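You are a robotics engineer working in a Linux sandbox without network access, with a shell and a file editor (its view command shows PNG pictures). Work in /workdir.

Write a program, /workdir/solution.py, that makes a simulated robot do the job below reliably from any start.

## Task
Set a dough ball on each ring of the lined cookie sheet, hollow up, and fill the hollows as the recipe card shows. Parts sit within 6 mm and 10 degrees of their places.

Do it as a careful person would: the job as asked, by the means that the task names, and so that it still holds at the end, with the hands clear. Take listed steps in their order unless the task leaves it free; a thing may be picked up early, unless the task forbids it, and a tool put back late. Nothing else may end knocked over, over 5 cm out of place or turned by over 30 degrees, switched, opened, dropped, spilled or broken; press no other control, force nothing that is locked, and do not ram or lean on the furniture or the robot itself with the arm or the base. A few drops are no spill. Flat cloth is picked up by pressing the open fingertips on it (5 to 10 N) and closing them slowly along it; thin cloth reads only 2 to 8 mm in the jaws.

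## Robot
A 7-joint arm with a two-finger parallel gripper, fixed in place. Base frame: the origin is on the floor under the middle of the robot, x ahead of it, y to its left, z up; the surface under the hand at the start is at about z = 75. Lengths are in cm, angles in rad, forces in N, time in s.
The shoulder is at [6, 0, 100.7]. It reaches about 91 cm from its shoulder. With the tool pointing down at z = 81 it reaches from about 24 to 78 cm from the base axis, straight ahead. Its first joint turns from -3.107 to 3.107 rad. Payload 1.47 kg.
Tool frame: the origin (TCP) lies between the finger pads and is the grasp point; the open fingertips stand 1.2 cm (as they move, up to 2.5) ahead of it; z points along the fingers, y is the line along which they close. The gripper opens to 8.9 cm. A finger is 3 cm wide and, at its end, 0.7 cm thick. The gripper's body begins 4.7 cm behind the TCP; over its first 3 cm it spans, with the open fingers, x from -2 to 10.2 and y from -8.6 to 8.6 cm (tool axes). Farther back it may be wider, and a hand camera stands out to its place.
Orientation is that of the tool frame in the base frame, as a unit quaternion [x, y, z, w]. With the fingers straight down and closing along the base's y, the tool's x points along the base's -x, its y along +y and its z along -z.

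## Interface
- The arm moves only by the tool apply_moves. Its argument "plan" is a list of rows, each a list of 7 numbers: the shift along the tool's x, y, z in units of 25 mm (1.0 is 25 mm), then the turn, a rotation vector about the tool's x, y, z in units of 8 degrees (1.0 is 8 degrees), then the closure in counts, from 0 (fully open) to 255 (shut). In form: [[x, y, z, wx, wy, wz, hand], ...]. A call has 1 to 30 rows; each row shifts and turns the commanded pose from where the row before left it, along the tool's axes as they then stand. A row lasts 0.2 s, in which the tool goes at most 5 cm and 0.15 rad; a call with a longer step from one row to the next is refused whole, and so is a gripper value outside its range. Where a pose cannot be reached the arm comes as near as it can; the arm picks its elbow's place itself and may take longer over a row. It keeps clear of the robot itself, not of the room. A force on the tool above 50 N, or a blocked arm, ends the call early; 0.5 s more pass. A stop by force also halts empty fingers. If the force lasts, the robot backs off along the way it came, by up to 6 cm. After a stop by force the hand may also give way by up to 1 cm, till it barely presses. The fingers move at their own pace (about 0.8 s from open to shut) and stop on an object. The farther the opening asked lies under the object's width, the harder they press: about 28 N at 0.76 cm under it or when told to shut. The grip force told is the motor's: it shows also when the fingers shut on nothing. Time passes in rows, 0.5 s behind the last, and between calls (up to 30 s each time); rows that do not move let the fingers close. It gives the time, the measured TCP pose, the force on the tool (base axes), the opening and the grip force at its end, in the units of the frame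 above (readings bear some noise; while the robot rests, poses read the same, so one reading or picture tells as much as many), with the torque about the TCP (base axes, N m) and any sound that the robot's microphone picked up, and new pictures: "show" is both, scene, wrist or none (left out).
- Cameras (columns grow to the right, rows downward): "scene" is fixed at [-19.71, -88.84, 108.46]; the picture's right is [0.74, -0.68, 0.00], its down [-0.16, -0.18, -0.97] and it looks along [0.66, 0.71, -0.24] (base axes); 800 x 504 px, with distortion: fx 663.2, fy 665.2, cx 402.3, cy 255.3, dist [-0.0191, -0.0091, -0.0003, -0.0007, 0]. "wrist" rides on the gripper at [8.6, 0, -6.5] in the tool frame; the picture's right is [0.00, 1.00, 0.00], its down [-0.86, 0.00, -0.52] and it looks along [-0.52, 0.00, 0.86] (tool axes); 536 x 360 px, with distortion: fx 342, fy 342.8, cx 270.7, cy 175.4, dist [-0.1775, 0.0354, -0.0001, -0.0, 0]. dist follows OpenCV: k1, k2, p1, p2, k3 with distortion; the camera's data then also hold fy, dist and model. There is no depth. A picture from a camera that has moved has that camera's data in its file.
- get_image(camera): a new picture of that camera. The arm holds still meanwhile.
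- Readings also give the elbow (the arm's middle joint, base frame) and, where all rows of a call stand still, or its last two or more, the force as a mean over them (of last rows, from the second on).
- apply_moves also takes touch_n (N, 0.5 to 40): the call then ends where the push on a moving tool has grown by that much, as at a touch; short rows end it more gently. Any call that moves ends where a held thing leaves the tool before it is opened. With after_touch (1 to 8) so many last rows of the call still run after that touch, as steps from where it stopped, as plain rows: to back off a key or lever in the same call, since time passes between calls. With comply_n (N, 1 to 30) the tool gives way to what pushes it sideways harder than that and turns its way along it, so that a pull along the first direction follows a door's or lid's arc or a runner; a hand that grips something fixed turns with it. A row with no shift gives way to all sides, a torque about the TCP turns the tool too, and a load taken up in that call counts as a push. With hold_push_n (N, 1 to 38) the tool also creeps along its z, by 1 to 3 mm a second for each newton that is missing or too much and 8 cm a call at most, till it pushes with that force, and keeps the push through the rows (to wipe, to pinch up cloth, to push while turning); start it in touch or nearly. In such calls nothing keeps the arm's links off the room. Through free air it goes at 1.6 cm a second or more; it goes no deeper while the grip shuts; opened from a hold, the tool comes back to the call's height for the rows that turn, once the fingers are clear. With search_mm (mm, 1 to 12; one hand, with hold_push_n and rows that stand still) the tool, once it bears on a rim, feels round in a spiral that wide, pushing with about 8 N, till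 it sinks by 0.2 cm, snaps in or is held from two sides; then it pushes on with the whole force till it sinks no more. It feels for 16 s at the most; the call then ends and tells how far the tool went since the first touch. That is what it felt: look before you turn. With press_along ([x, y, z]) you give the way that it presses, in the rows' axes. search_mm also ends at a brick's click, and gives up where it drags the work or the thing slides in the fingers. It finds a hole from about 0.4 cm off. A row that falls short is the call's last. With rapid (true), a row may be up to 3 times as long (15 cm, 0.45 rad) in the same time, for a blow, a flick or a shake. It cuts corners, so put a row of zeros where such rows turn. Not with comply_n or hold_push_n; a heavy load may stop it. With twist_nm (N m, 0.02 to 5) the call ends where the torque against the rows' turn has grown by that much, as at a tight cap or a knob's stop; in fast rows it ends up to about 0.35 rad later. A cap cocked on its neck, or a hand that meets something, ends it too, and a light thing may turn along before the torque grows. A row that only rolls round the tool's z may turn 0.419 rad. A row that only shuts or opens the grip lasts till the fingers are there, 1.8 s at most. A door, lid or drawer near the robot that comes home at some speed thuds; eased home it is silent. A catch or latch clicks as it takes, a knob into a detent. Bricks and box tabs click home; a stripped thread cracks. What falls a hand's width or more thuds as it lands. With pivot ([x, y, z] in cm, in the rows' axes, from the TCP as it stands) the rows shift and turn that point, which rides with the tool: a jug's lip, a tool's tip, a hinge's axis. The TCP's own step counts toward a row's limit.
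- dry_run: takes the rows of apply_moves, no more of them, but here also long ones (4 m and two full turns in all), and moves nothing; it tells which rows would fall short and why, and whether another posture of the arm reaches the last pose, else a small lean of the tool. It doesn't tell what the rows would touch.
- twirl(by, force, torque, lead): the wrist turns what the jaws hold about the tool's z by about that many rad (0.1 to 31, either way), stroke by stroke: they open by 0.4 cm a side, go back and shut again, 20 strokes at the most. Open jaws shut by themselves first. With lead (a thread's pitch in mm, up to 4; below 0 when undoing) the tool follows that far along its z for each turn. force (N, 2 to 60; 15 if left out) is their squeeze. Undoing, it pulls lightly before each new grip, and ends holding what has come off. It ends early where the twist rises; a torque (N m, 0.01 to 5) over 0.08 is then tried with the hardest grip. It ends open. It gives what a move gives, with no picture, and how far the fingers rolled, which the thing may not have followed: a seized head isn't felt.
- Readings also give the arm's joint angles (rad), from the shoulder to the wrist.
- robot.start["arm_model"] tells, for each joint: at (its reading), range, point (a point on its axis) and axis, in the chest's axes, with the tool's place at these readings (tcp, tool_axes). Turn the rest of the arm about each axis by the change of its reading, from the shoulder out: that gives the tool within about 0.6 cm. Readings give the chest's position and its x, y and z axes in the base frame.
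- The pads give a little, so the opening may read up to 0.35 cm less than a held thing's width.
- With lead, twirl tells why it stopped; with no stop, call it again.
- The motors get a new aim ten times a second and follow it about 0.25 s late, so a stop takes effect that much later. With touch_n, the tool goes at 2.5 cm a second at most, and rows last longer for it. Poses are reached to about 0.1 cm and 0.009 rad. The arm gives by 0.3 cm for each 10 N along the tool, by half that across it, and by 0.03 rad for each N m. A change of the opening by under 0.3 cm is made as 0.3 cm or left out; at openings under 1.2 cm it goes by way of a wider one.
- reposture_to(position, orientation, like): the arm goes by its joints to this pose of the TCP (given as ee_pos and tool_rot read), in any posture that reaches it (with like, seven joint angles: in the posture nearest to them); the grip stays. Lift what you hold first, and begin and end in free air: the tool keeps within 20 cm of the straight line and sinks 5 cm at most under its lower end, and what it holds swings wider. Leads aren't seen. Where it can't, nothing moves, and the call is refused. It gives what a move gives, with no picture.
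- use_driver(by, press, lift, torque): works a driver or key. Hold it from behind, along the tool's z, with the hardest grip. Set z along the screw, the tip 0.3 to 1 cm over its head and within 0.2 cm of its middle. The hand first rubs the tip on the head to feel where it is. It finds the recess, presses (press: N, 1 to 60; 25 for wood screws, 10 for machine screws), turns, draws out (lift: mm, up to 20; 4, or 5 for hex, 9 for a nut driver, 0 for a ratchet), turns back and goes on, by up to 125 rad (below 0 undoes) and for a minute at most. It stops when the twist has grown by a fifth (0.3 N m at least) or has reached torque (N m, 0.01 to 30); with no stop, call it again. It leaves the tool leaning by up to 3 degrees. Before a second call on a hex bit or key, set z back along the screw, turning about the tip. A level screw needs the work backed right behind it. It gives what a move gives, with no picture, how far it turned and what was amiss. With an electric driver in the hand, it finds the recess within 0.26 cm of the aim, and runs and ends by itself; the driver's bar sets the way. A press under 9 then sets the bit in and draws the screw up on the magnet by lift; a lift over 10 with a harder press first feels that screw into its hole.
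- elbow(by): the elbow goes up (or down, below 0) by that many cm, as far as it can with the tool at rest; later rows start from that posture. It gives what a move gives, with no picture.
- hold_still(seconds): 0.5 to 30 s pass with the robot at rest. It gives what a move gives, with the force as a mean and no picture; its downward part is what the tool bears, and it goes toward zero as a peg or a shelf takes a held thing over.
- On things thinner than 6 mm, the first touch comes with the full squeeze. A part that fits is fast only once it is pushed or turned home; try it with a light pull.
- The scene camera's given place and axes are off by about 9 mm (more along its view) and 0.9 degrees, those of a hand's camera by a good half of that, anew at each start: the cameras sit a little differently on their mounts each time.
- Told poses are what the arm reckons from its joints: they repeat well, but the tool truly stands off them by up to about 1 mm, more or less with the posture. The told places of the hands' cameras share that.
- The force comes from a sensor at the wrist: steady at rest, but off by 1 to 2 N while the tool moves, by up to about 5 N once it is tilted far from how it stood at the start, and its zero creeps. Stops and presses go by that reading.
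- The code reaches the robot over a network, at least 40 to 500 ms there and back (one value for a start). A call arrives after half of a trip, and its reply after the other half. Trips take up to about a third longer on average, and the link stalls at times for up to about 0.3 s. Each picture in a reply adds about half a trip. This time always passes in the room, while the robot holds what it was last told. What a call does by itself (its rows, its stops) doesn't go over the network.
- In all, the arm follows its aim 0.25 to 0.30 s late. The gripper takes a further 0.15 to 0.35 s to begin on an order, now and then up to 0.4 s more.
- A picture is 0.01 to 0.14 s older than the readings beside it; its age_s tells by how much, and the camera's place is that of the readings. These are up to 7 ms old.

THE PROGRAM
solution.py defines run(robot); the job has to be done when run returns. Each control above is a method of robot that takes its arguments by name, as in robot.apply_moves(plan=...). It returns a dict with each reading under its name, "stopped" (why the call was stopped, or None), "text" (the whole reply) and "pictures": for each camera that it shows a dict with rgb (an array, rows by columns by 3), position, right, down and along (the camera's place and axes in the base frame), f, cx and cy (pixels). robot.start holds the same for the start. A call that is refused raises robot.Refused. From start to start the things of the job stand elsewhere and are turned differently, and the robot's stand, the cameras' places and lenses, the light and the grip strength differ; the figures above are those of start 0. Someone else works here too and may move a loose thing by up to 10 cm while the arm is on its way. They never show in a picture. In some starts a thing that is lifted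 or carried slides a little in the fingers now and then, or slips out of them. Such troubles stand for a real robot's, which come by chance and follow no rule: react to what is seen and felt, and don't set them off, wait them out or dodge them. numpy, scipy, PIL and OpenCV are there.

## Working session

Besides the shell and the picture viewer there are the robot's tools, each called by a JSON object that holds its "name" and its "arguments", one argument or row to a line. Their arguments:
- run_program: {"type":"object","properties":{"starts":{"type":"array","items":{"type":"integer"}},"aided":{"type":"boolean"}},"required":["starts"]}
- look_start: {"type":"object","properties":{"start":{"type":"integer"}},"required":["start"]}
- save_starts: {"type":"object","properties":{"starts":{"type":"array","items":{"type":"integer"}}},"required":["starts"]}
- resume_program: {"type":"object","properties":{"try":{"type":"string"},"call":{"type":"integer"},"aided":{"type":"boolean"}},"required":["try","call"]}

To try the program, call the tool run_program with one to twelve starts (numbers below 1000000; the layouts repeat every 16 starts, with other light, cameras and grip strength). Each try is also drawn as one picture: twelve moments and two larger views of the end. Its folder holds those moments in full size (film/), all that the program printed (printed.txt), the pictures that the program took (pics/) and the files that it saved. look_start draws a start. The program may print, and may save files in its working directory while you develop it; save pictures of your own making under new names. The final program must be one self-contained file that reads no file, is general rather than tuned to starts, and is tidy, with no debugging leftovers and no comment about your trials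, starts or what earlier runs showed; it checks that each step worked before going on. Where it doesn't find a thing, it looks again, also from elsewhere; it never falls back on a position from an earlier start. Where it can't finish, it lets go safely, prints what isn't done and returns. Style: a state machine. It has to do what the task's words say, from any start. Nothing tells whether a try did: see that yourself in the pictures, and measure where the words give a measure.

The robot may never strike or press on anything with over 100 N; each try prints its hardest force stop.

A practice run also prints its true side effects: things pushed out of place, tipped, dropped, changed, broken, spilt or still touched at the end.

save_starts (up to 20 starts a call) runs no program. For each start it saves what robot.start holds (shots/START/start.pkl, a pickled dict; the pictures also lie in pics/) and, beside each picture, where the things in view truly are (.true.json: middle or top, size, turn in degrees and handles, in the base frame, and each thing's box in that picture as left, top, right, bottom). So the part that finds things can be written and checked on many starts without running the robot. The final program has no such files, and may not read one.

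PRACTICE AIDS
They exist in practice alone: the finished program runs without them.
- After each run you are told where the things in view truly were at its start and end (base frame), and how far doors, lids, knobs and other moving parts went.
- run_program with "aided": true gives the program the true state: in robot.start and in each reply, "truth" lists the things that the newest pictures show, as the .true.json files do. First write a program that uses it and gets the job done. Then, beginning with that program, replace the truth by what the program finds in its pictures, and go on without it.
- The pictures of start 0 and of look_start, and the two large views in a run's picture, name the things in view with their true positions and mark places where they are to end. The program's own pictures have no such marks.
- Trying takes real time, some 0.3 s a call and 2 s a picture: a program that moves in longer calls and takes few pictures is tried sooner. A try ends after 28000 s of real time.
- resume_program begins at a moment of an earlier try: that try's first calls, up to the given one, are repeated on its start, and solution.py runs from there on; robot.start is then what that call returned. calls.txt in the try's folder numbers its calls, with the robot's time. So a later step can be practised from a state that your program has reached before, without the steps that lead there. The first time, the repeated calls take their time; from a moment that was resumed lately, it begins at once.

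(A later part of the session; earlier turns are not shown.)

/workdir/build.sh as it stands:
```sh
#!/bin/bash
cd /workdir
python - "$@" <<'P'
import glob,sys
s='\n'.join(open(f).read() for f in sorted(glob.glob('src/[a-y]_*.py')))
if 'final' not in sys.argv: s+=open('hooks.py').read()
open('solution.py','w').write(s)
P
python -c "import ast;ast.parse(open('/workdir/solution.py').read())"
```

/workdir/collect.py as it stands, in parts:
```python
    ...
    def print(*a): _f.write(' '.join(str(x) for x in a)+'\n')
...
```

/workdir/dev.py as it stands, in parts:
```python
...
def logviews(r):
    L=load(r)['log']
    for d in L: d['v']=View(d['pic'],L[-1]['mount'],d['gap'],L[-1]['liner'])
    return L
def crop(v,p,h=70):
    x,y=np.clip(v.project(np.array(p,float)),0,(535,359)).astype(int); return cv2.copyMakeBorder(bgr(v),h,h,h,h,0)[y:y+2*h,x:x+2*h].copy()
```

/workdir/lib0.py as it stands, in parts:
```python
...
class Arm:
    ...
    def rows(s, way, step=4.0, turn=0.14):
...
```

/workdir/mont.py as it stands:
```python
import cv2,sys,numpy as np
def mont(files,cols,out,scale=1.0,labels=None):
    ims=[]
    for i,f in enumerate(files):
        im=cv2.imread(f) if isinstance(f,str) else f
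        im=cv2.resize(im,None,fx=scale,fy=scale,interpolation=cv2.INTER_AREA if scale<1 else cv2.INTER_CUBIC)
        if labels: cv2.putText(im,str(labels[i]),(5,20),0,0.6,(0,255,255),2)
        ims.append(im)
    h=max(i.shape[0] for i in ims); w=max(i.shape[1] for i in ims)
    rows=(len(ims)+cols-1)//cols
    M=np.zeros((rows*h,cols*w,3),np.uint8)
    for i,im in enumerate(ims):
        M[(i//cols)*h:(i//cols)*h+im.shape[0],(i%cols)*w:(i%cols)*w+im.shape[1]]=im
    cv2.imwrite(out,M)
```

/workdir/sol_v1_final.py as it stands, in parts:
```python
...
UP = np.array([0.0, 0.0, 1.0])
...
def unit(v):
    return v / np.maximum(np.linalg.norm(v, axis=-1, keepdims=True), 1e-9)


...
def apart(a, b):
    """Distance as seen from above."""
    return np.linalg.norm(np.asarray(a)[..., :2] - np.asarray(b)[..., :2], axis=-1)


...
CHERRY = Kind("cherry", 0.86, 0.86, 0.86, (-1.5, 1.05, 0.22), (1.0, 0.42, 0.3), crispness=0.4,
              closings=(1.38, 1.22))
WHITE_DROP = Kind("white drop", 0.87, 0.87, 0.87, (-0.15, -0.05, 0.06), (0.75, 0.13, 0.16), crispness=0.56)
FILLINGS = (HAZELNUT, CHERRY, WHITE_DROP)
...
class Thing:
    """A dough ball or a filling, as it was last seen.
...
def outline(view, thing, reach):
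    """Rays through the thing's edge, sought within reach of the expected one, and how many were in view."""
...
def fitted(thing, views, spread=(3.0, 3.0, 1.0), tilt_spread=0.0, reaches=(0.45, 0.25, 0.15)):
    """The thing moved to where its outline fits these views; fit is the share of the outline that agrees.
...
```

```bash
cd /workdir && cat src/e_job.py && cat hooks.py
```

```text
# ---------------------------------------------------------------- what lies on the table

RINGS = range(len(PATTERN))
SEATED_Z = LINER_Z + DOUGH.half_height
RIDE = 1.4              # from a ball's middle up to that of the filling in its hollow
MOST_MISSES = 6


class Table:
    """What is known of the table, and which thing should go where next."""

    def __init__(self, sheet):
        self.sheet = sheet
        self.recipe = self.card = self.platter = self.board = None
        self.things = []
        self.vacated = []

    @property
    def balls(self):
        return [t for t in self.things if t.kind is DOUGH]

    @property
    def fillings(self):
        return [t for t in self.things if t.kind is not DOUGH]

    def on_sheet(self, thing):
        return np.all(np.abs(self.sheet.local(thing.centre)) < SHEET_HALF - 0.9)

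    def ball_on(self, ring):
        """The dough ball that sits on this ring as it should, or None."""
        return next((t for t in self.balls if apart(t.centre, self.sheet.rings[ring]) < t.slack
                     and t.centre[2] < SEATED_Z + 0.3), None)

    def rider(self, ball, within=1.8):
        """The filling that lies on this ball, or None."""
        return ball and next((t for t in self.fillings if apart(t.centre, ball.centre) < within), None)

    def filling_on(self, ring):
        """The filling that lies in this ring's hollow as it should, or None."""
        filling = self.rider(self.ball_on(ring), 0.45)
        if filling and filling.kind is self.recipe[ring] and apart(filling.centre, self.sheet.rings[ring]) < 0.48:
            return filling
        return None

    def hollow(self, ring):
        """The place for the middle of this ring's filling."""
        return at_height((2 * self.ball_on(ring).centre + self.sheet.rings[ring]) / 3, SEATED_Z + RIDE)

    def resting_heights(self, thing):
        """The heights that a thing's middle could have here, lying flat."""
        if thing.kind is not DOUGH:
            under = [ball.centre[2] + RIDE for ball in self.balls if apart(ball.centre, thing.centre) < 1.8]
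            if under:
                return under
        grounds = [LINER_Z]
        if not self.on_sheet(thing):
            edges = [(slab.distance(thing.centre), slab.top) for slab in (self.platter, self.board) if slab]
            grounds = [top for edge, top in edges if edge < 0.6] + [TABLE_Z] * all(edge > 0.1 for edge, _ in edges)
            grounds += [BOARD_Z] * (self.board is None) + [PLATTER_Z] * (self.platter is None)
        return [z + min(thing.kind.half_height, 0.8 if thing.kind is not DOUGH else np.inf) for z in grounds]

    def settle(self, thing):
        """Fit a thing anew as lying flat, where its height says that it does; False if it cannot be real."""
        z = min(self.resting_heights(thing), key=lambda z: abs(z - thing.centre[2]))
        slack = 0.75 if thing.kind is not DOUGH else 0.4 if self.on_sheet(thing) else 0.2
        if abs(z - thing.centre[2]) < slack and thing.tilt < 0.6:
            flat = Thing(thing.kind, at_height(thing.centre, z))
            thing.centre, thing.axis = fitted(flat, thing.views, (1.0, 1.0, 0.005), reaches=(0.25, 0.15)).centre, UP
            return True
        return self.sheet.local(thing.centre)[1] < BACK_LINE - 2

    def update(self, views, right_away, half):
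        """Note anew what lies in a square of the table."""
        centre, reach = self.sheet.point(right_away), half * np.abs(self.sheet.axes[0]).sum()

        def inside(thing):
            return np.abs(self.sheet.local(thing.centre) - right_away).max() < half

        balls = find_dough(views, centre, reach)
        fillings = find_fillings(views, centre, reach)
        for ball in balls:
            if ball.tilt < 0.45 or self.on_sheet(ball):
                fillings += find_fillings(views, ball.centre, 1.5, (ball.centre[2] + RIDE - TABLE_Z,))
        self.platter = find_platter(views, centre, 26) or self.platter
        self.board = self.board or find_board(views, self.sheet, balls)
        before, self.things = self.things, [t for t in self.things if not inside(t)]
        for thing in balls + distinct(fillings, 1.2):
            if inside(thing) and self.card.distance(thing.centre) > 0.3 and self.settle(thing):
                for old in before:
                    if old.kind is thing.kind and apart(old.centre, thing.centre) < thing.kind.radius:
                        thing.misses, thing.confirmed = old.misses, old.doubted
                        self.things = [t for t in self.things if t is not old]
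                self.things.append(thing)

    def surroundings(self, spot, thing, floor=TABLE_Z):
        return Surroundings(spot, self.sheet, (self.platter, self.board, self.card),
                            [t for t in self.things if t is not thing], floor)

    def plan_pick(self, thing, now):
        """The grip with which to take a thing, coming from the pose now."""
        on_board = thing.kind is DOUGH and thing.centre[2] > TABLE_Z + 1.38 and not self.on_sheet(thing)
        around = self.surroundings(thing.centre, thing, BOARD_Z if on_board else TABLE_Z)
        return plan_grip(thing.centre, thing.kind, pick_seats(thing.kind), None, around, now, thing.misses)

    def plan_place(self, thing, grip, goal, now):
        """The release that leaves a held thing at the goal: a ball level, a filling with the fingers off the dough."""
        axes = (grip.pose.axes.T @ thing.axis, UP) if thing.kind is DOUGH else None
        if goal[2] > SEATED_Z + DOUGH.half_height:
            fingertips_below = tip_length(thing.kind.hold) - grip.offset[2]
            goal = at_height(goal, max(goal[2], SEATED_Z + DOUGH.half_height + fingertips_below))
        return plan_grip(goal, thing.kind, [(grip.offset, 0.0)], axes, self.surroundings(goal, thing), now)

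    def parking(self, kind):
        """A place that such a thing was taken from and that is free now, or None."""
        free = [at for was, at in self.vacated if (was is DOUGH) == (kind is DOUGH)
                and all(apart(at, t.centre) > kind.radius + t.kind.radius + 1.5 for t in self.things)]
        return min(free, key=lambda at: apart(at, self.sheet.point((0, -4))), default=None)

    def reluctance(self, thing):
        """Things that were missed before, or that lie among the tall things, come last."""
        return 20 * len(thing.misses) + 100 * (self.sheet.local(thing.centre)[1] > BACK_LINE - 1)

    def next_move(self, now):
        """The next thing to move and the place for its middle; either is None if it is not known."""
        balls = [t for t in self.balls if t not in map(self.ball_on, RINGS) and len(t.misses) < MOST_MISSES]
        settled = [*map(self.filling_on, RINGS), *(self.rider(ball, 0.9) for ball in balls)]
        fillings = [t for t in self.fillings if t not in settled and len(t.misses) < MOST_MISSES]
        bare = [ring for ring in RINGS if not self.ball_on(ring)]
        empty = [ring for ring in RINGS if ring not in bare and not self.rider(self.ball_on(ring))]
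        strays = [t for t in fillings if self.on_sheet(t)]
        if strays:
            return self.clear_stray(strays[0], empty, now)
        return self.next_ball(balls, bare) if bare else self.next_filling(fillings, empty)

    def next_ball(self, balls, bare):
        """The nearest ball, for the ring it almost sits on, or else for the farthest, so as to pass over no ball."""
        if not balls:
            return None, None
        rings = self.sheet.rings
        ball = min(balls, key=lambda t: apart(t.centre, rings[bare]).min() + self.reluctance(t))
        rider = self.rider(ball)
        bare = [ring for ring in bare if rider and self.recipe[ring] is rider.kind] or bare
        gaps = apart(ball.centre, rings[bare])
        return ball, at_height(rings[bare[gaps.argmin() if self.on_sheet(ball) else gaps.argmax()]], SEATED_Z)

    def next_filling(self, fillings, empty):
        """A filling for the empty hollow that is nearest to them all, so as to pass over no other empty one."""
        pairs = [(t, ring) for t in fillings for ring in empty if t.kind is self.recipe[ring]]
        if not pairs:
            return None, None
        middle = np.mean([t.centre for t in fillings], 0)
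        thing, ring = min(pairs, key=lambda p: apart(self.sheet.rings[p[1]], middle) - p[0].fit + self.reluctance(p[0]))
        return thing, self.hollow(ring)

    def clear_stray(self, stray, empty, now):
        """Take a filling off the liner or out of a wrong place on a ball, first moving a ball that hems it in."""
        grip = self.plan_pick(stray, now)
        near = [ball for ball in self.balls if 1.8 < apart(ball.centre, stray.centre) < 5.5]
        if near and (grip is None or grip.room < 0.15 or grip.cost > 4.5):
            return min(near, key=lambda t: apart(t.centre, stray.centre)), self.parking(DOUGH)
        own = [ring for ring in RINGS if self.rider(self.ball_on(ring)) is stray]
        rings = [ring for ring in own + empty if self.recipe[ring] is stray.kind]
        if not rings:
            return stray, self.parking(stray.kind)
        return stray, self.hollow(min(rings, key=lambda ring: apart(self.sheet.rings[ring], stray.centre)))

    def not_done(self):
        return [f"ring {ring + 1} lacks its {self.recipe[ring].name if self.ball_on(ring) else 'dough ball'}"
                for ring in RINGS if not self.filling_on(ring)]


# ---------------------------------------------------------------- the job

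CARRY_Z = TABLE_Z + 7.3
CLEAR_Z = TABLE_Z + 18.0
HIGH_Z = TABLE_Z + 33.0
TOUCH = 3.0
FAINT = 0.5             # empty fingers read less than this

# Viewpoints: where to look (to the right and away, from the middle), the camera's height, its swing and pitch.
CALIBRATION_VIEWS = ((((0, 0), 36, -0.35, 0.3), ((0, -2), 32, -1.9, 0.3)),
                     (((0, -6), 15, -3.0, CAMERA_PITCH), ((-6, -3), 15, -2.0, CAMERA_PITCH),
                      ((7, -3), 15, -1.2, CAMERA_PITCH), ((0, 0), 15, -0.25, CAMERA_PITCH)))
SCAN_VIEWS = (((0, -3), 34, -0.3), ((-7, 0), 27, -1.3), ((7, 0), 27, -1.8), ((0, 3), 32, -3.0), ((6, 0), 27, -4.6))


class State(Enum):
    FIND_SHEET = auto()
    CALIBRATE = auto()
    READ_CARD = auto()
    SURVEY = auto()
    CHOOSE = auto()
    APPROACH = auto()
    GRASP = auto()
    CARRY = auto()
    SET_DOWN = auto()
    CHECK = auto()
    SEARCH = auto()
    INSPECT = auto()
    RECOVER = auto()
    FINISH = auto()


MOST_VISITS = {State.FIND_SHEET: 4, State.READ_CARD: 3, State.SURVEY: 4,
               State.SEARCH: 30, State.INSPECT: 6, State.RECOVER: 8}


class Job:
    """The state machine. Each state is a method that returns the next state."""

    def __init__(self, robot):
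        self.arm = Arm(robot)
        self.table = None
        self.thing = self.goal = self.grip = self.place = None
        self.holding = self.inspected = False
        self.held_up_in = None
        self.visits = dict.fromkeys(State, 0)

    def run(self):
        state = State.FIND_SHEET
        while state is not None:
            self.visits[state] += 1
            if self.visits[state] > MOST_VISITS.get(state, 100):
                state = State.FINISH
            try:
                state = getattr(self, state.name.lower())()
            except (Blocked, self.arm.robot.Refused) as trouble:
                print(f"Held up in {state.name}: {trouble}")
                if state is not State.RECOVER:
                    self.held_up_in = state
                state = None if state is State.FINISH else State.RECOVER

    # Moving and looking

    def way_to(self, goal):
        """Up, across and down to a pose; low down, the hand turns only in front of the tall things."""
        start = self.arm.pose
        z = max(start.point[2], goal.point[2])
        way = [start.at_z(z), goal.at_z(z)]
        if z > CLEAR_Z:
            way = [start.at_z(max(start.point[2], CLEAR_Z)), *(pose.drawn_in() for pose in way)]
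        if self.table and z < CLEAR_Z and abs(goal.heading - start.heading) > 0.4:
            sheet = self.table.sheet
            way[1:1] = [pose.shifted(-sheet.axes[1] * max(sheet.local(pose.point)[1], 0)) for pose in way]
        return way + [goal]

    def view_from(self, pose):
        """A picture from this pose, or from as near to it as the arm comes."""
        arm = self.arm
        if not arm.move(*self.way_to(pose), gap=None if self.holding else FULL_GAP) and arm.reading["stopped"]:
            raise Blocked(arm.reading["stopped"])
        return arm.look()

    def look_for_rings(self, spot, height):
        return match_pattern(ring_centres(self.view_from(viewpoint(spot, height, -0.35))))

    def scan(self, right_away, half):
        """Look at a square of the table from several sides and note what lies there."""
        views = [self.view_from(viewpoint(self.table.sheet.point(np.add(right_away, shift)), height, swing))
                 for shift, height, swing in SCAN_VIEWS]
        self.table.update(views, right_away, half)
        return views

    def spot(self, view, thing):
        """The thing as a close view shows it at about its known place, or None."""
        if thing.kind is DOUGH:
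            seen = fitted(Thing(DOUGH, thing.centre, thing.axis), [view], (1.0, 1.0, 0.02), 0.15 * (thing.tilt > 0))
            return seen if seen.fit > 0.6 else None
        near = find_fillings([view], thing.centre, 1.2, (thing.centre[2] - TABLE_Z,), expected=True)
        return min((t for t in near if t.kind is thing.kind), key=lambda t: apart(t.centre, thing.centre), default=None)

    def lose(self, where):
        """The thing is not where it was thought to be: go and search around this place."""
        self.holding = False
        self.thing.centre, self.thing.doubted = at_height(where, self.thing.centre[2]), True
        return State.SEARCH

    # Gripping

    def take_hold(self, kind):
        """Shut the fingers till they press as hard as this kind needs; False if they get no steady hold."""
        arm, steady = self.arm, False
        for gap in kind.closings:
            if arm.gap < gap + 0.5:
                arm.set_gap(gap + 1.0)      # the fingers make no small steps
            steady = arm.shut_to(gap)
            if not steady or arm.squeeze > kind.squeeze:
                break
        return steady and arm.squeeze > 2 * FAINT

    def still_held(self):
        """A faint squeeze is read again, and then put to the test by shutting a little more."""
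        arm = self.arm
        for _ in range(2):
            if arm.squeeze < FAINT:
                arm.move(arm.pose)
        if arm.squeeze < FAINT:
            arm.shut_to(max(arm.gap - 0.32, 1.22))
        return arm.squeeze >= FAINT

    def put_back(self):
        """Let go of the held thing where it was taken from."""
        arm, grip = self.arm, self.grip
        arm.move(*self.way_to(grip.pose.shifted(3.0 * UP)))
        arm.move(grip.pose, step=0.2, touch=TOUCH)
        arm.set_gap(grip.gap)
        self.holding = False

    # The states

    def find_sheet(self):
        """Look over the table, sector by sector, until the sheet's rings are seen."""
        arm = self.arm
        arm.travel(arm.pose.at_z(max(arm.pose.point[2], HIGH_Z)))
        arm.reposture(viewpoint(SHOULDER + 43 * direction(0.0), 42, -0.35))
        for reach, bearing in product((43, 55), (0.0, 0.6, -0.6, 1.2, -1.2)):
            sheet, count = self.look_for_rings(SHOULDER + reach * direction(bearing), 42)
            if count > 3.5:
                sheet, count = self.look_for_rings(sheet.centre, 36)
            if count > 7.5:
                self.table = Table(sheet)
                return State.CALIBRATE
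        return State.FINISH

    def calibrate(self):
        """Measure the sheet's place and the camera's mounting on the rings."""
        arm, sheet, mount, views = self.arm, self.table.sheet, self.arm.mount, []
        tries = self.visits[State.CALIBRATE] - 1
        for group in CALIBRATION_VIEWS:
            views += [self.view_from(viewpoint(sheet.point(at), height + tries, swing - 0.15 * tries, pitch))
                      for at, height, swing, pitch in group]
            sheet, mount, slack = calibrate(views, sheet, mount)
            if slack > 4.0:
                return State.FIND_SHEET
        for view in views:
            view.remount(mount)
        self.table.sheet, arm.mount, arm.liner = sheet, mount, liner_colour(views[:2], sheet)
        return State.READ_CARD

    def read_card(self):
        """Read the card, from further places if need be."""
        table = self.table
        for aside, back, z in product((0, -8, 8), (20, 26), (100, 96)):
            target = table.sheet.point((aside, 19))
            heading = min(table.sheet.facing, azimuth(target) - 0.3)
            pose = Pose(at_height(target - direction(heading) * back, z), heading, lean_toward(heading, 0.42))
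            reading = read_card(self.view_from(pose), table.sheet)
            if reading:
                table.recipe, table.card = reading
                return State.SURVEY
        return State.FINISH

    def survey(self):
        """Note the things left of the sheet, on it and right of it; if some are missing, look wider."""
        first = self.visits[State.SURVEY] <= 2
        for right in (-34, 0, 32) if first else (-48, -22, 4, 30, 52):
            self.scan((right, -3 if first else 2), 18 if first else 20)
        return State.CHOOSE

    def search(self):
        """Look all around the place where the thing was lost."""
        right, away = self.table.sheet.local(self.thing.centre)
        self.scan((right, min(away, 6)), 15)
        return State.CHOOSE

    def choose(self):
        """Choose the next thing and its place."""
        if not self.table.not_done():
            return State.FINISH if self.inspected else State.INSPECT
        self.inspected = False
        self.thing, self.goal = self.table.next_move(self.arm.pose)
        return State.SURVEY if self.thing is None or self.goal is None else State.APPROACH

    def approach(self):
        """Hover over the thing and check that it still lies there."""
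        arm, thing = self.arm, self.thing
        self.grip = self.table.plan_pick(thing, arm.pose)
        if self.grip is None:
            thing.misses.append(arm.pose.heading)
            return State.CHOOSE
        arm.travel(*self.way_to(self.grip.pose.shifted(HOVER * UP)), gap=self.grip.gap + 0.8)
        view = arm.look()
        seen = self.spot(view, thing)
        if seen is None or apart(seen.centre, thing.centre) > (0.6 if thing.kind is DOUGH else 0.9):
            return State.GRASP if thing.confirmed else self.lose(thing.centre)
        if thing.kind is not DOUGH:
            seen = fitted(thing, thing.views + [view], (1.0, 1.0, 0.01), reaches=(0.3, 0.2))
        thing.centre = seen.centre
        self.grip = self.table.plan_pick(thing, arm.pose) or self.grip
        return State.GRASP

    def grasp(self):
        """Lower the fingers about the thing and shut them."""
        arm, grip, thing = self.arm, self.grip, self.thing
        hover = grip.pose.shifted(HOVER * UP)
        thing.confirmed = False
        arm.travel(*self.way_to(hover), grip.pose.shifted(3.2 * UP), step=1.5, gap=grip.gap)
        around = arm.move(grip.pose, step=0.2, touch=TOUCH)
        if not around:
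            # The fingertips met something: take the thing from just above that, if they still reach its middle.
            stretch = tip_length(thing.kind.hold) - tip_length(grip.gap)
            short = arm.pose.point[2] + stretch + 0.1 - grip.pose.point[2]
            around = tip_length(thing.kind.hold) - grip.offset[2] - short > 0.1
            if around:
                arm.travel(grip.pose.shifted(short * UP))
                grip.offset = grip.offset + short * UP
        if around:
            self.holding = self.take_hold(thing.kind)
            if self.holding:
                if thing.tilt == 0 and not self.table.on_sheet(thing) and thing.centre[2] > PLATTER_Z + 0.5:
                    self.table.vacated.append((thing.kind, thing.centre))
                return State.CARRY
            arm.set_gap(grip.gap)
        thing.misses.append(grip.pose.heading)
        arm.travel(hover, step=1.0)
        return self.lose(thing.centre)

    def carry(self):
        """Take the thing over its place and check that it is still held and the sheet still there."""
        arm, table, thing, grip = self.arm, self.table, self.thing, self.grip
        self.place = table.plan_place(thing, grip, self.goal, arm.pose)
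        z = max(CARRY_Z, grip.pose.point[2] + 1.5)
        arrived = arm.move(arm.pose.at_z(z), step=0.6)
        if arrived and self.still_held():
            arrived = arm.move(*self.way_to(self.place.pose.at_z(z)), step=2.0)
        if not self.still_held():
            return self.lose(arm.pose.point)
        if not arrived:
            return State.CARRY
        view = arm.look()
        if not lies_still(view, table.sheet):
            self.put_back()
            return State.FIND_SHEET
        expected = view.tool_point + view.tool_axes @ grip.offset
        held = fitted(Thing(thing.kind, expected), [view], (1.0, 1.0, 0.02), 0.5 * (thing.kind is DOUGH))
        slid = (held.centre - expected) @ view.tool_axes[:, 0]
        if held.fit > 0.7 and abs(slid) > 0.35:
            self.place.pose = self.place.pose.shifted(-0.7 * slid * self.place.pose.axes[:, 0])
        return State.SET_DOWN

    def set_down(self):
        """Lower the thing till it stands or touches, and let go."""
        arm, place, thing = self.arm, self.place, self.thing
        arm.travel(place.pose.at_z(arm.pose.point[2]))
        if arm.move(place.pose.shifted(1.0 * UP), step=0.3, touch=TOUCH):
            arm.move(place.pose, step=0.1, touch=TOUCH)
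        arm.set_gap(place.gap)
        self.holding = False
        rider = self.table.rider(thing) if thing.kind is DOUGH else None
        if rider:
            rider.centre, rider.views = self.goal + RIDE * UP, []
        thing.centre, thing.axis, thing.misses, thing.views = self.goal, UP, [], []
        arm.travel(arm.pose.shifted(2.5 * UP), step=0.7)
        return State.CHECK

    def check(self):
        """See where the thing came to lie; if that is off its place, it is chosen again."""
        arm, thing = self.arm, self.thing
        arm.travel(Pose(thing.centre + (2.0 + HOVER) * UP, arm.pose.heading), gap=7.0)
        seen = self.spot(arm.look(), thing)
        if seen is None:
            return self.lose(thing.centre)
        thing.centre, thing.views, thing.slack = seen.centre, seen.views, 0.3
        arm.raise_elbow()
        return State.CHOOSE

    def inspect(self):
        """Look over the whole sheet before calling the job done."""
        self.inspected = np.mean([lies_still(view, self.table.sheet) for view in self.scan((0, 0), 16)]) > 0.5
        return State.CHOOSE if self.inspected else State.FIND_SHEET

    def recover(self):
        """After a blocked move: back off upward and take up the job again."""
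        arm = self.arm
        arm.move(arm.pose.shifted(4.0 * UP), step=0.5)
        if self.holding:
            return State.CARRY
        arm.move(arm.pose.at_z(max(arm.pose.point[2], HIGH_Z)))
        arm.reposture(viewpoint(SHOULDER + 43 * direction(azimuth(arm.pose.point)), 42, -1.5))
        if self.held_up_in in (State.APPROACH, State.GRASP, State.SET_DOWN, State.CHECK):
            self.thing.misses.append(self.grip.pose.heading)
            return self.lose(self.thing.centre)
        return self.held_up_in

    def finish(self):
        """Tell what is not done, let go of anything held and lift the hand clear."""
        arm, table = self.arm, self.table
        lacking = table.not_done() if table and table.recipe else ["the sheet or the card was not found"]
        for line in lacking:
            print(f"Not done: {line}.")
        if self.holding:
            self.put_back()
        arm.move(arm.pose.at_z(max(arm.pose.point[2], CLEAR_Z + 5)))


def run(robot):
    Job(robot).run()


# ======== development hooks ========
import pickle as _pk, time as _tm, traceback as _tb
_run = run
def run(robot):
    np.set_printoptions(suppress=True, precision=2, linewidth=200)
    f = open('dbg.txt', 'w', buffering=1)
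    def log(*a): f.write(' '.join(str(x) for x in a) + '\n')
    LOG = []; EL = []; SQ = {}; TR = {}; cur = {'state': ''}
    def note_truth(rep):
        TR['last'] = rep.get('truth') or []
    class Proxy:
        Refused = robot.Refused; start = robot.start; n = 0
        def __getattr__(self, name):
            fn = getattr(robot, name)
            def call(**k):
                rep = fn(**k); Proxy.n += 1
                if rep.get('elbow'): EL.append((round(rep['elbow'][2], 1), Proxy.n, rep.get('joint angles')))
                if name != 'get_image' and job.thing: SQ[job.thing.kind.name] = max(SQ.get(job.thing.kind.name, 0), rep['finger_force'])
                if name == 'get_image':
                    note_truth(rep); p = dict(rep['pictures'][k['camera']])
                    LOG.append(dict(tag=cur['state'], pic=p, gap=job.arm.gap, truth=rep.get('truth'), n=Proxy.n, info=info(), mount=job.arm.mount, liner=job.arm.liner))
                elif cur['state'] in ('grasp', 'carry', 'set_down', 'turn_over') or rep['stopped']:
                    log('     #%d' % Proxy.n, name[:5], len(k.get('plan', [])), 'ee', np.array(rep['ee_pos']), 'F', rep['contact_force'], 'gap', rep['finger_gap'], 'sq', rep['finger_force'], (rep['stopped'] or '')[:70], rep.get('sound') or '')
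                return rep
            return call
    job = Job(Proxy())
    def info():
        t = job.thing
        return dict(sheet=job.table and (job.table.sheet.centre.copy(), job.table.sheet.facing), goal=job.goal, thing=t and (t.kind.name, t.centre.copy(), t.axis.copy()),
                    grip=job.grip and (job.grip.offset, job.grip.pose.axes, job.grip.pose.point), things=[(t.kind.name, t.centre.copy()) for t in (job.table.things if job.table else [])])
    def nearest(t):
        c = [x for x in TR.get('last', []) if t.kind.name.split()[0] in x['name']]
        if not c: return ''
        x = min(c, key=lambda x: np.linalg.norm(t.centre - x['centre']))
        return 'err %s tilt %s' % (t.centre - x['centre'], x['tilt']) if np.linalg.norm(t.centre - x['centre']) < 3 else ''
    def wrap(name):
        fn = getattr(job, name)
        def go():
            cur['state'] = name; t0 = _tm.process_time(); nxt = fn(); t = job.thing; extra = ''
            if name in ('approach', 'check') and t: extra = '%s %s uv %s tilt %.0f goal %s off %.2f %s' % (t.kind.name, t.centre, job.table.sheet.local(t.centre), np.degrees(t.tilt), job.table.sheet.local(job.goal).round(1), apart(t.centre, job.goal), nearest(t))
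            if name in ('approach', 'carry') and job.grip: g = job.grip if name == 'approach' else job.place; extra += ' | swing %.2f lean %.2f gap %.1f offs %s cost %.2f' % (g.pose.swing, np.linalg.norm(g.pose.lean), g.gap, g.offset, g.cost)
            if name in ('survey', 'search', 'inspect'): extra = ' '.join('%s(%.1f,%.1f,%.2f)' % (t.kind.name[0], *job.table.sheet.local(t.centre), t.centre[2]) for t in job.table.things) + ' N=%d' % len(job.table.things)
            if name == 'calibrate': extra = '%s %s' % (job.table.sheet, job.arm.mount.round(4).tolist())
            if name == 'read_card': extra = job.table.recipe and ''.join(k.name[0] for k in job.table.recipe)
            if name != 'choose' or nxt is not State.APPROACH: log('#%d t=%.0f' % (Proxy.n, job.arm.reading['clock']), name.upper(), '->', nxt and nxt.name, '(%.1fs)' % (_tm.process_time() - t0), extra)
            return nxt
        setattr(job, name, go)
    for s in State: wrap(s.name.lower())
    try: job.run()
    except Exception:
        log(_tb.format_exc()); raise
    finally:
        log('elbow', min(EL), 'squeeze', SQ)
        log('visits', {k.name: v for k, v in job.visits.items()})
        _pk.dump(dict(log=LOG), open('log.pkl', 'wb'))
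```

```bash
cd /workdir && cat summ.py evalt.py ends.py ed.py; ls runs | tail -12; ls runs/025_start0; nproc
```

```text
import sys,glob,re
for r in sorted(glob.glob('runs/%s_*'%sys.argv[1])):
    L=open(r+'/dbg.txt').read().splitlines()
    print('==',r,L[-2],' '.join(re.findall(r'(?:SURVEY|GRASP|SEARCH|INSPECT|RECOVER).: \d+',L[-1])).replace("': ",':'))
    for i,l in enumerate(L):
        odd=('left the tool' in l and 'apply 1 ' not in l) or re.search(r'-> (SEARCH|RECOVER|FIND_SHEET)|APPROACH -> (APPROACH|CHOOSE)|CARRY -> CARRY|CHOOSE -> SURVEY|Error|GRASP -> CHOOSE',l)
        m=re.search(r'CHECK.*off (\S+)',l)
        if odd or (m and float(m.group(1))>.3): print('  ',l.strip()[:int(sys.argv[2]) if len(sys.argv)>2 else 170])
        if re.search(r' (SURVEY|SEARCH|INSPECT) ->',l):
            ks=re.findall(r'([dhcw])\(',l); 
            c=[ks.count(k) for k in 'dhcw']
            if c!=[10,4,2,4]: print('  ',l[:32],'counts',c)
import sys
exec(open('dev.py').read())
for r in runs('runs/%s_*'%sys.argv[1]):
    L=load(r)['log']; T={}
    ins=[d for d in L if d['tag']=='inspect'][-5:]
    tr=[t for d in ins for t in (d['truth'] or [])]
    sh=[t for t in tr if 'sheet' in t['name']]
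    if not sh: print(r,'no truth'); continue
    sh=sh[0]; f=L[-1]['info']['sheet'][1]
    f0=np.radians(sh['turn']+90) if 'turn' in sh else f
    f0=f+wrapped(2*(f0-f))/2
    S=Sheet(at_height(sh['centre'],LINER_Z),f0); out=[];pat=''
    for ring in S.rings:
        b=min((t for t in tr if 'dough' in t['name']),key=lambda t:apart(t['centre'],ring))
        x=min((t for t in tr if t['name'].split()[0] in('hazelnut','candied','white')),key=lambda t:apart(t['centre'],ring))
        out.append((apart(b['centre'],ring),b['tilt'],apart(x['centre'],ring),apart(x['centre'],b['centre']))); pat+=x['name'][0] if out[-1][2]<1 else '?'
    print(r,pat,'max ball off,tilt,fill off,fill-ball',np.max(out,0).round(2),'turn err',round(np.degrees(f0-f),1))
import sys
exec(open('dev.py').read())
ims=[]
for r in runs('runs/%s_*'%sys.argv[1]):
    L=logviews(r); ins=[d for d in L if d['tag']=='inspect'][-5:]
    if not ins: continue
    S=Sheet(*L[-1]['info']['sheet']); v=ins[0]['v']
    u,n=np.meshgrid(np.arange(-15,15,.1),np.arange(10,-10,-.1)); P=S.point(np.stack([u,n],-1)); P[...,2]=78
    im=np.ascontiguousarray(sample(bgr(v),v.project(P))); cv2.putText(im,r[5:],(2,12),0,.4,(0,255,255),1); ims.append(im)
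while len(ims)%4: ims.append(ims[0]*0)
cv2.imwrite('v.png',np.vstack([np.hstack(ims[i:i+4]) for i in range(0,len(ims),4)]))
def sub(f,a,b):
    s=open(f).read(); assert s.count(a)==1,(f,a,s.count(a)); open(f,'w').write(s.replace(a,b))
A,B,C,D,E=['src/'+x+'.py' for x in ('a_base','b_sheet','c_things','d_plan','e_job')]
022_start39
022_start42
022_start43
022_start45
022_start46
022_start47
023_start7
023_start9
024_start7
025_start0
025_start15
025_start4
calls.txt
dbg.txt
film
film.png
log.pkl
pics
printed.txt
solution.py
2
```

```bash
cd /workdir && ./build.sh final && cat > mk.py <<'E'
import sys
exec(open('dev.py').read())
L=[d for d in logviews(sys.argv[1]) if d['tag']==sys.argv[2]]; rows={}
for d in L:
    c=[x for x in d['truth'] if d['kind'].split()[0] in x['name'] and apart(x['centre'],d['centre'])<1.5]
    im=cv2.resize(crop(d['v'],d['centre'],50),(125,125),interpolation=cv2.INTER_CUBIC)[::-1,::-1].copy()
    if c: cv2.putText(im,'%d t%s'%(d['k'],c[0]['tilt']),(2,12),0,.45,(0,255,255),1)
    rows.setdefault(d['k'],[]).append(im)
n=max(len(r) for r in rows.values())
R=[np.hstack((r+[r[0]*0]*n)[:n]) for r in rows.values()]
if n<=6:
    while len(R)%2: R.append(R[0]*0)
    cv2.imwrite('v.png',np.hstack([np.vstack(R[:len(R)//2]),np.vstack(R[len(R)//2:])]))
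else: cv2.imwrite('v.png',np.vstack(R))
E
python mk.py runs/025_start4 h
```

```text
(no output)
```

View /workdir/v.png

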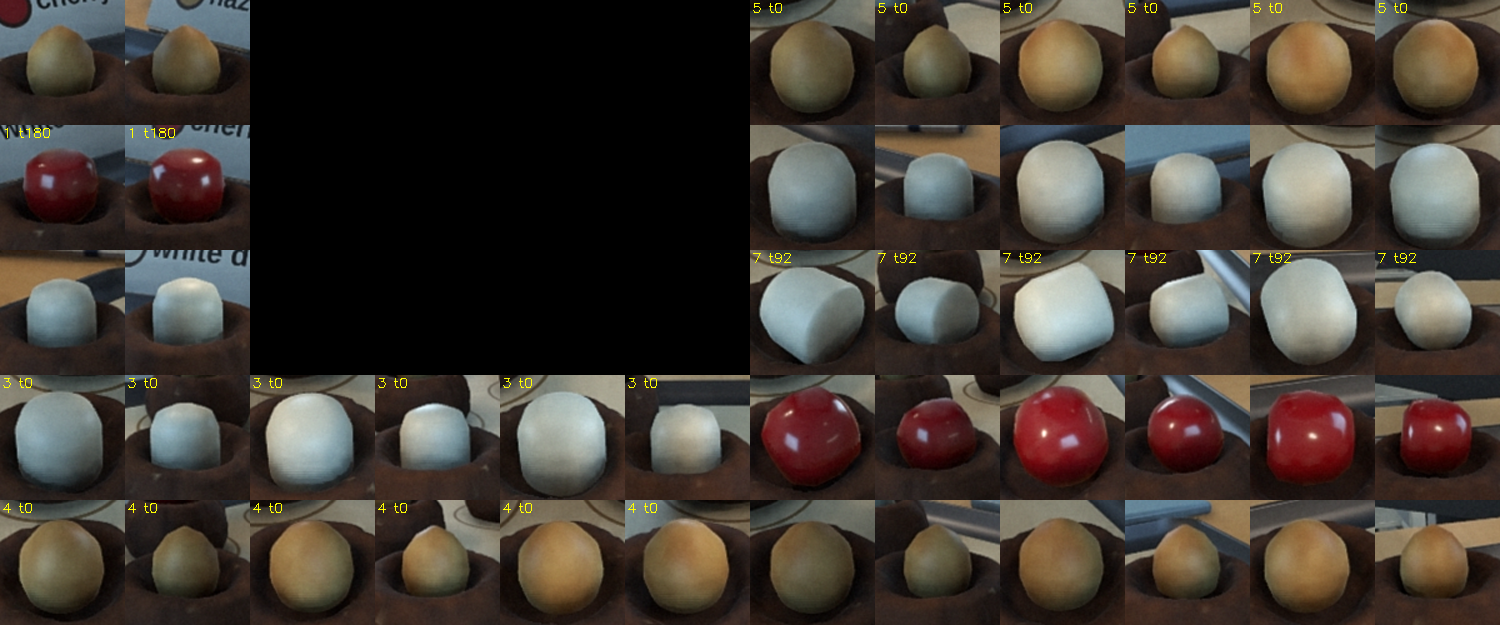

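```bash
cd /workdir && cat > t.py <<'E'
exec(open('dev.py').read())
ims=[]
for r in ('runs/025_start0','runs/025_start4','runs/025_start15','runs/024_start7'):
  for d in logviews(r):
    c=[x for x in d['truth'] if d['kind'].split()[0] in x['name'] and apart(x['centre'],d['centre'])<1.5]
    if d['kind']=='cherry' and d['sight']>1 and d['tag']!='h' and c:
        im=cv2.resize(crop(d['v'],d['centre'],42),(250,250),interpolation=cv2.INTER_CUBIC)[::-1,::-1].copy()
        cv2.putText(im,'%s %d t%s'%(r[-7:],d['k'],c[0]['tilt']),(2,12),0,.45,(0,255,255),1); ims.append(im)
        print(r,d['k'],c[0]['centre'],c[0]['tilt'],c[0].get('size'))
ims=ims[:18]
while len(ims)%6: ims.append(ims[0]*0)
cv2.imwrite('v.png',np.vstack([np.hstack(ims[i:i+6]) for i in range(0,len(ims),6)]))
print(c[0] if c else d['truth'][0])
E
python t.py
```

```text
runs/025_start0 1 [41.7, -52.0, 76.6] 0 [1.8, 1.7, 1.6]
runs/025_start4 1 [52.7, 7.9, 75.8] 180 [1.8, 1.7, 1.6]
runs/025_start4 1 [52.7, 7.9, 75.8] 180 [1.8, 1.7, 1.6]
runs/025_start4 1 [52.7, 7.9, 75.8] 180 [1.8, 1.7, 1.6]
runs/025_start15 0 [70.2, 12.5, 75.8] 0 [1.8, 1.7, 1.6]Traceback (most recent call last):
  File "/workdir/t.py", line 6, in <module>
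    if d['kind']=='cherry' and d['sight']>1 and d['tag']!='h' and c:
                               ~^^^^^^^^^
KeyError: 'sight'
```

View /workdir/v.png

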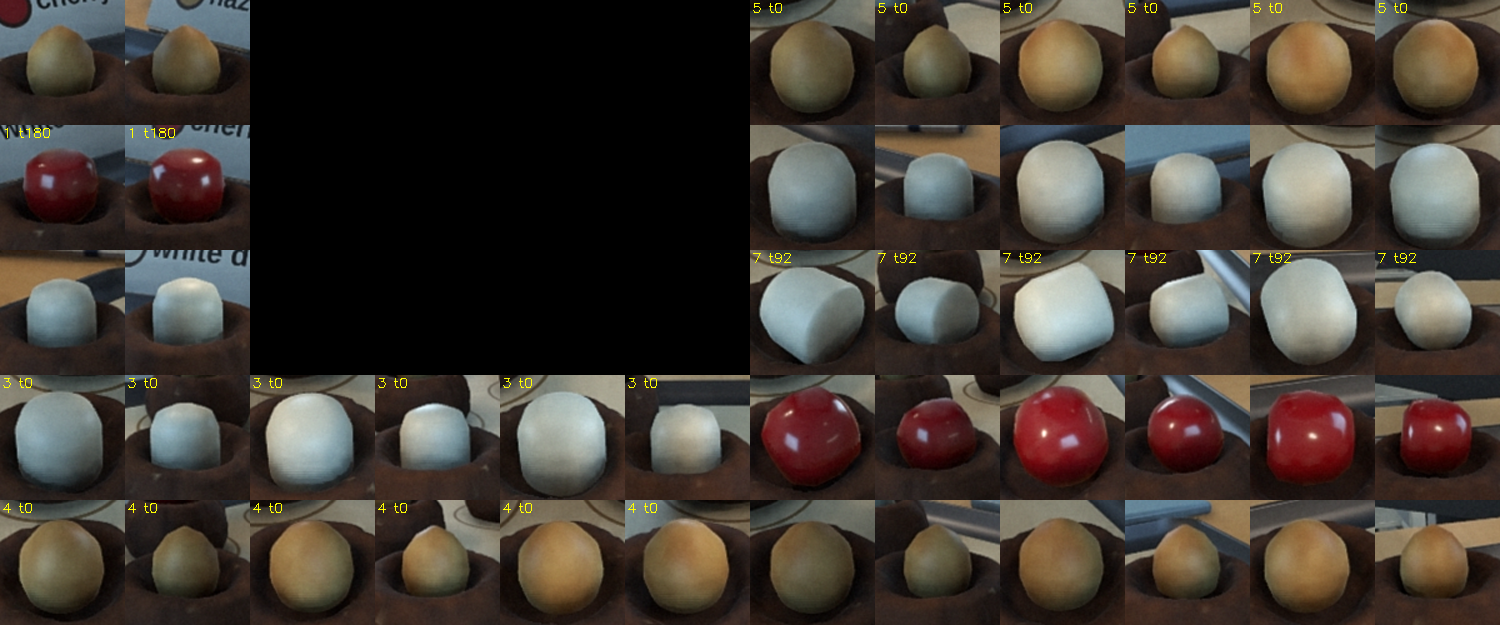

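```bash
cd /workdir && cat > cu.py <<'E'
# close-up data set
exec(open('dev.py').read())
def closeups(rs=('runs/025_start0','runs/025_start4','runs/025_start15','runs/024_start7')):
    G={}
    for r in rs:
        for d in logviews(r):
            if 'k' not in d: continue
            c=[x for x in d['truth'] if d['kind'].split()[0] in x['name'] and apart(x['centre'],d['centre'])<1.5]
            g=G.setdefault((r[5:],d['tag'],d['k']),dict(kind=[k for k in FILLINGS if k.name==d['kind']][0],centre=d['centre'],views=[],tilt=None,true=None))
            if c: g['tilt']=c[0]['tilt']; g['true']=np.array(c[0]['centre'])
            v=d['v']; v.sight=np.arccos(-unit(d['centre']-v.place)[2]); g['views'].append(v)
    return G
E
cat > t.py <<'E'
exec(open('cu.py').read())
ims=[]
for key,g in closeups().items():
    print(key,g['kind'].name[0],g['tilt'],g['centre'],g['true'],[round(v.sight,2) for v in g['views']]) if key[1]!='h' else 0
    if g['kind'] is CHERRY:
      for v in [v for v in g['views'] if v.sight>1][:2]:
        im=cv2.resize(crop(v,g['centre'],40),(200,200),interpolation=cv2.INTER_CUBIC)[::-1,::-1].copy()
        cv2.putText(im,'%s %s%d t%s'%(*key,g['tilt']),(2,12),0,.45,(0,255,255),1); ims.append(im)
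while len(ims)%7: ims.append(ims[0]*0)
cv2.imwrite('v.png',np.vstack([np.hstack(ims[i:i+7]) for i in range(0,len(ims),7)]))
E
python t.py
```

```text
('025_start0', 'p', 0) c None [ 31.551 -44.419  76.598] None [np.float64(0.27), np.float64(0.9), np.float64(1.21), np.float64(0.27), np.float64(0.9), np.float64(1.21), np.float64(0.28), np.float64(0.9), np.float64(1.22)]
('025_start0', 'p', 1) c 0 [ 41.613 -52.049  76.598] [ 41.7 -52.   76.6] [np.float64(0.27), np.float64(0.88), np.float64(1.22), np.float64(0.27), np.float64(0.89), np.float64(0.28), np.float64(0.9), np.float64(0.28), np.float64(0.89)]
('025_start4', 'p', 0) c None [ 70.189 -10.74   75.801] None [np.float64(0.83), np.float64(1.17), np.float64(0.24), np.float64(0.83), np.float64(1.17), np.float64(0.24), np.float64(0.24), np.float64(0.82), np.float64(0.23)]
('025_start4', 'p', 1) c 180 [52.602  7.9   75.8  ] [52.7  7.9 75.8] [np.float64(0.23), np.float64(0.83), np.float64(1.16), np.float64(0.24), np.float64(0.83), np.float64(1.18), np.float64(0.23), np.float64(0.83), np.float64(1.17)]
('025_start15', 'p', 0) c 0 [70.193 12.453 75.798] [70.2 12.5 75.8] [np.float64(1.13)]
('025_start15', 'p', 1) c None [73.682  1.936 76.598] None [np.float64(0.76), np.float64(1.13), np.float64(0.16), np.float64(0.76), np.float64(0.16), np.float64(0.76), np.float64(0.76), np.float64(1.13)]
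('024_start7', 'c', 0) h None [ 35.72  -58.959  76.596] None [np.float64(0.84), np.float64(1.17), np.float64(0.84), np.float64(0.84), np.float64(0.83), np.float64(1.17)]
('024_start7', 'c', 1) h None [ 40.791 -52.784  76.596] None [np.float64(0.84), np.float64(1.17), np.float64(0.83), np.float64(0.83), np.float64(0.83), np.float64(1.17)]
('024_start7', 'c', 2) w None [ 31.477 -61.387  76.597] None [np.float64(0.83), np.float64(1.16), np.float64(0.84), np.float64(0.83), np.float64(0.83), np.float64(1.16)]
('024_start7', 'c', 3) h None [ 31.945 -52.88   76.597] None [np.float64(0.84), np.float64(1.17), np.float64(0.83), np.float64(1.16), np.float64(0.83), np.float64(0.84)]
('024_start7', 'c', 4) c 79 [ 26.804 -45.751  75.799] [ 26.9 -45.8  75.8] [np.float64(0.83), np.float64(1.16), np.float64(0.83), np.float64(1.16), np.float64(0.83), np.float64(1.16)]
('024_start7', 'c', 5) w None [ 36.281 -52.318  76.598] None [np.float64(0.83), np.float64(1.17), np.float64(0.84), np.float64(0.83), np.float64(0.84), np.float64(1.17)]
('024_start7', 'c', 6) c None [ 51.193 -52.724  75.798] None [np.float64(0.83), np.float64(1.16)]
('024_start7', 'c', 8) w 0 [ 42.844 -47.877  76.599] [ 42.9 -47.9  76.6] [np.float64(0.84), np.float64(0.83), np.float64(1.16), np.float64(0.84), np.float64(1.16)]
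```

View /workdir/v.png

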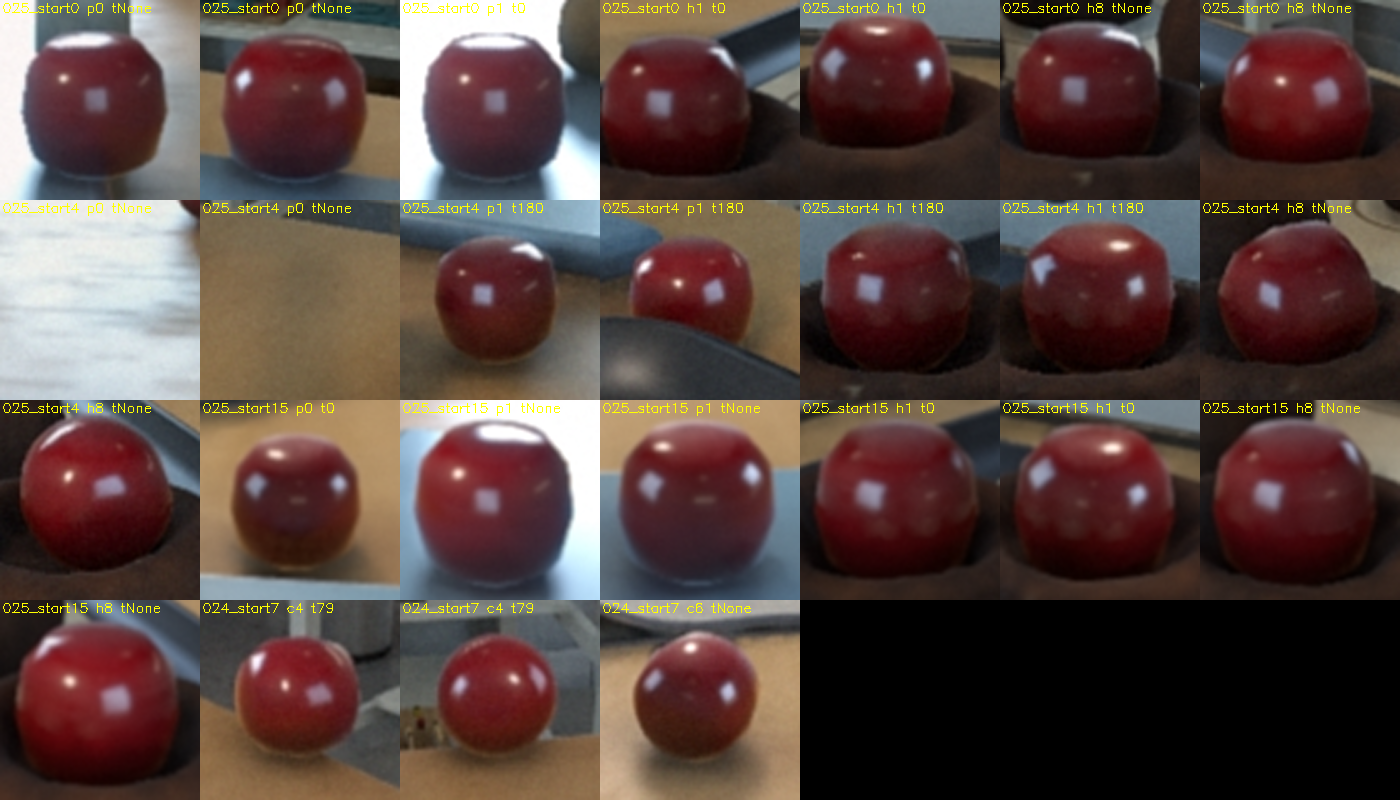

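```bash
cd /workdir && cat > t.py <<'E'
exec(open('cu.py').read())
G=closeups()
def sil(v,kind,c,inh):
    t=fitted(Thing(kind,c),[v],(1,1,.02),reaches=(.35,.25))
    if t.fit<.3: return None
    rays,_=outline(v,t,0.2); s=unit(t.centre-v.place); D=(t.centre-v.place)@s
    P=v.place+rays*(D/(rays@s))[:,None]-t.centre
    up=unit(UP-s*s[2]); rt=np.cross(s,up)
    if inh: P=P[P@up>-(0.2*np.sin(v.sight)+1.3*np.cos(v.sight)-.15)]
    return np.c_[P@rt,P@up],D,np.arccos(-s[2])
TH=np.linspace(0,2*np.pi,120,endpoint=False); SP=np.c_[np.cos(TH),np.sin(TH)]
def miss(prof,p,D,s):
    e=.85/D; along=SP[:,1]*np.sin(s)+e*np.cos(s); ac=np.sqrt(1+e*e-along**2)
    h=(ac[:,None]*prof[:,0]+along[:,None]*prof[:,1]).max(1)
    return (p@SP.T-h).max(1)
init={'hazelnut':[(.45,-.85),(.7,-.55),(.78,-.15),(.68,.3),(.4,.65),(0,.85)],'cherry':[(.55,-.8),(.8,-.45),(.88,0),(.78,.45),(.45,.8)],'white drop':[(.8,-.75),(.83,0),(.75,.4),(.45,.65),(0,.75)]}
import matplotlib; matplotlib.use('Agg'); import matplotlib.pyplot as plt
fig,ax=plt.subplots(2,3,figsize=(15,10))
for j,kind in enumerate(FILLINGS):
    S=[]
    for key,g in G.items():
        if g['kind'] is kind and (g['tilt']==0 or (g['tilt'] is None and key[1]!='h' and g['centre'][2]>76.5)):
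            S+=[x for x in (sil(v,kind,g['centre'],key[1]=='h') for v in g['views'] if v.sight>.6) if x is not None and len(x[0])>22]
    p0=np.array(init[kind.name],float); K=len(p0); H=p0[-1,1]
    def prof(x):
        p=p0+x[:2*K].reshape(K,2); p[0,1]=-H
        if p0[-1,0]==0: p[-1,0]=0
        return p
    def err(x): return np.concatenate([miss(prof(x),p-o,D,s) for (p,D,s),o in zip(S,x[2*K:].reshape(-1,2))]+[0.02*x[:2*K]])
    r=least_squares(err,np.zeros(2*K+2*len(S)),loss='cauchy',f_scale=.02,max_nfev=40)
    print(kind.name,len(S),prof(r.x).round(2).tolist(),np.median(np.abs(r.fun)))
    for (p,D,s),o in zip(S,r.x[2*K:].reshape(-1,2)):
        q=p-o; ax[int(s<1),j].plot(q[:,0],q[:,1],'.',ms=3); ax[int(s<1),j].set_aspect('equal')
    P=prof(r.x); ax[0,j].plot(P[:,0],P[:,1],'k-o')
plt.tight_layout(); plt.savefig('v.png',dpi=80)
E
time python t.py
```

```text
Traceback (most recent call last):
  File "/workdir/t.py", line 17, in <module>
    import matplotlib; matplotlib.use('Agg'); import matplotlib.pyplot as plt
    ^^^^^^^^^^^^^^^^^
ModuleNotFoundError: No module named 'matplotlib'

real	0m1.038s
user	0m0.787s
sys	0m0.445s
```

```bash
cd /workdir && python - <<'E'
s=open('t.py').read()
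s=s.replace("import matplotlib; matplotlib.use('Agg'); import matplotlib.pyplot as plt\nfig,ax=plt.subplots(2,3,figsize=(15,10))","IM=np.full((800,1200,3),255,np.uint8)\ndef px(q,i,j): return tuple((np.array([200+400*j,200+400*i])+q*(200,-200)).round().astype(int).tolist())")
s=s.replace("q=p-o; ax[int(s<1),j].plot(q[:,0],q[:,1],'.',ms=3); ax[int(s<1),j].set_aspect('equal')","[cv2.circle(IM,px(q,int(s<1),j),1,(200,80,0),-1) for q in p-o]")
s=s.replace("ax[0,j].plot(P[:,0],P[:,1],'k-o')","[cv2.circle(IM,px(q,0,j),4,(0,0,255),-1) for q in P]").replace("plt.tight_layout(); plt.savefig('v.png',dpi=80)","cv2.imwrite('v.png',IM)")
open('t.py','w').write(s)
E
time python t.py
```

```text
hazelnut 48 [[0.53, -0.85], [0.77, -0.6], [0.81, -0.38], [0.75, 0.08], [0.45, 0.48], [0.0, 0.75]] 0.009042291452204199
cherry 22 [[0.53, -0.8], [0.78, -0.53], [0.83, -0.22], [0.79, 0.23], [0.65, 0.44]] 0.010891399785376121
white drop 30 [[0.81, -0.75], [0.8, 0.15], [0.71, 0.37], [0.65, 0.51], [0.0, 0.79]] 0.007551874270884884
real	0m14.912s
user	0m19.619s
sys	0m0.579s
```

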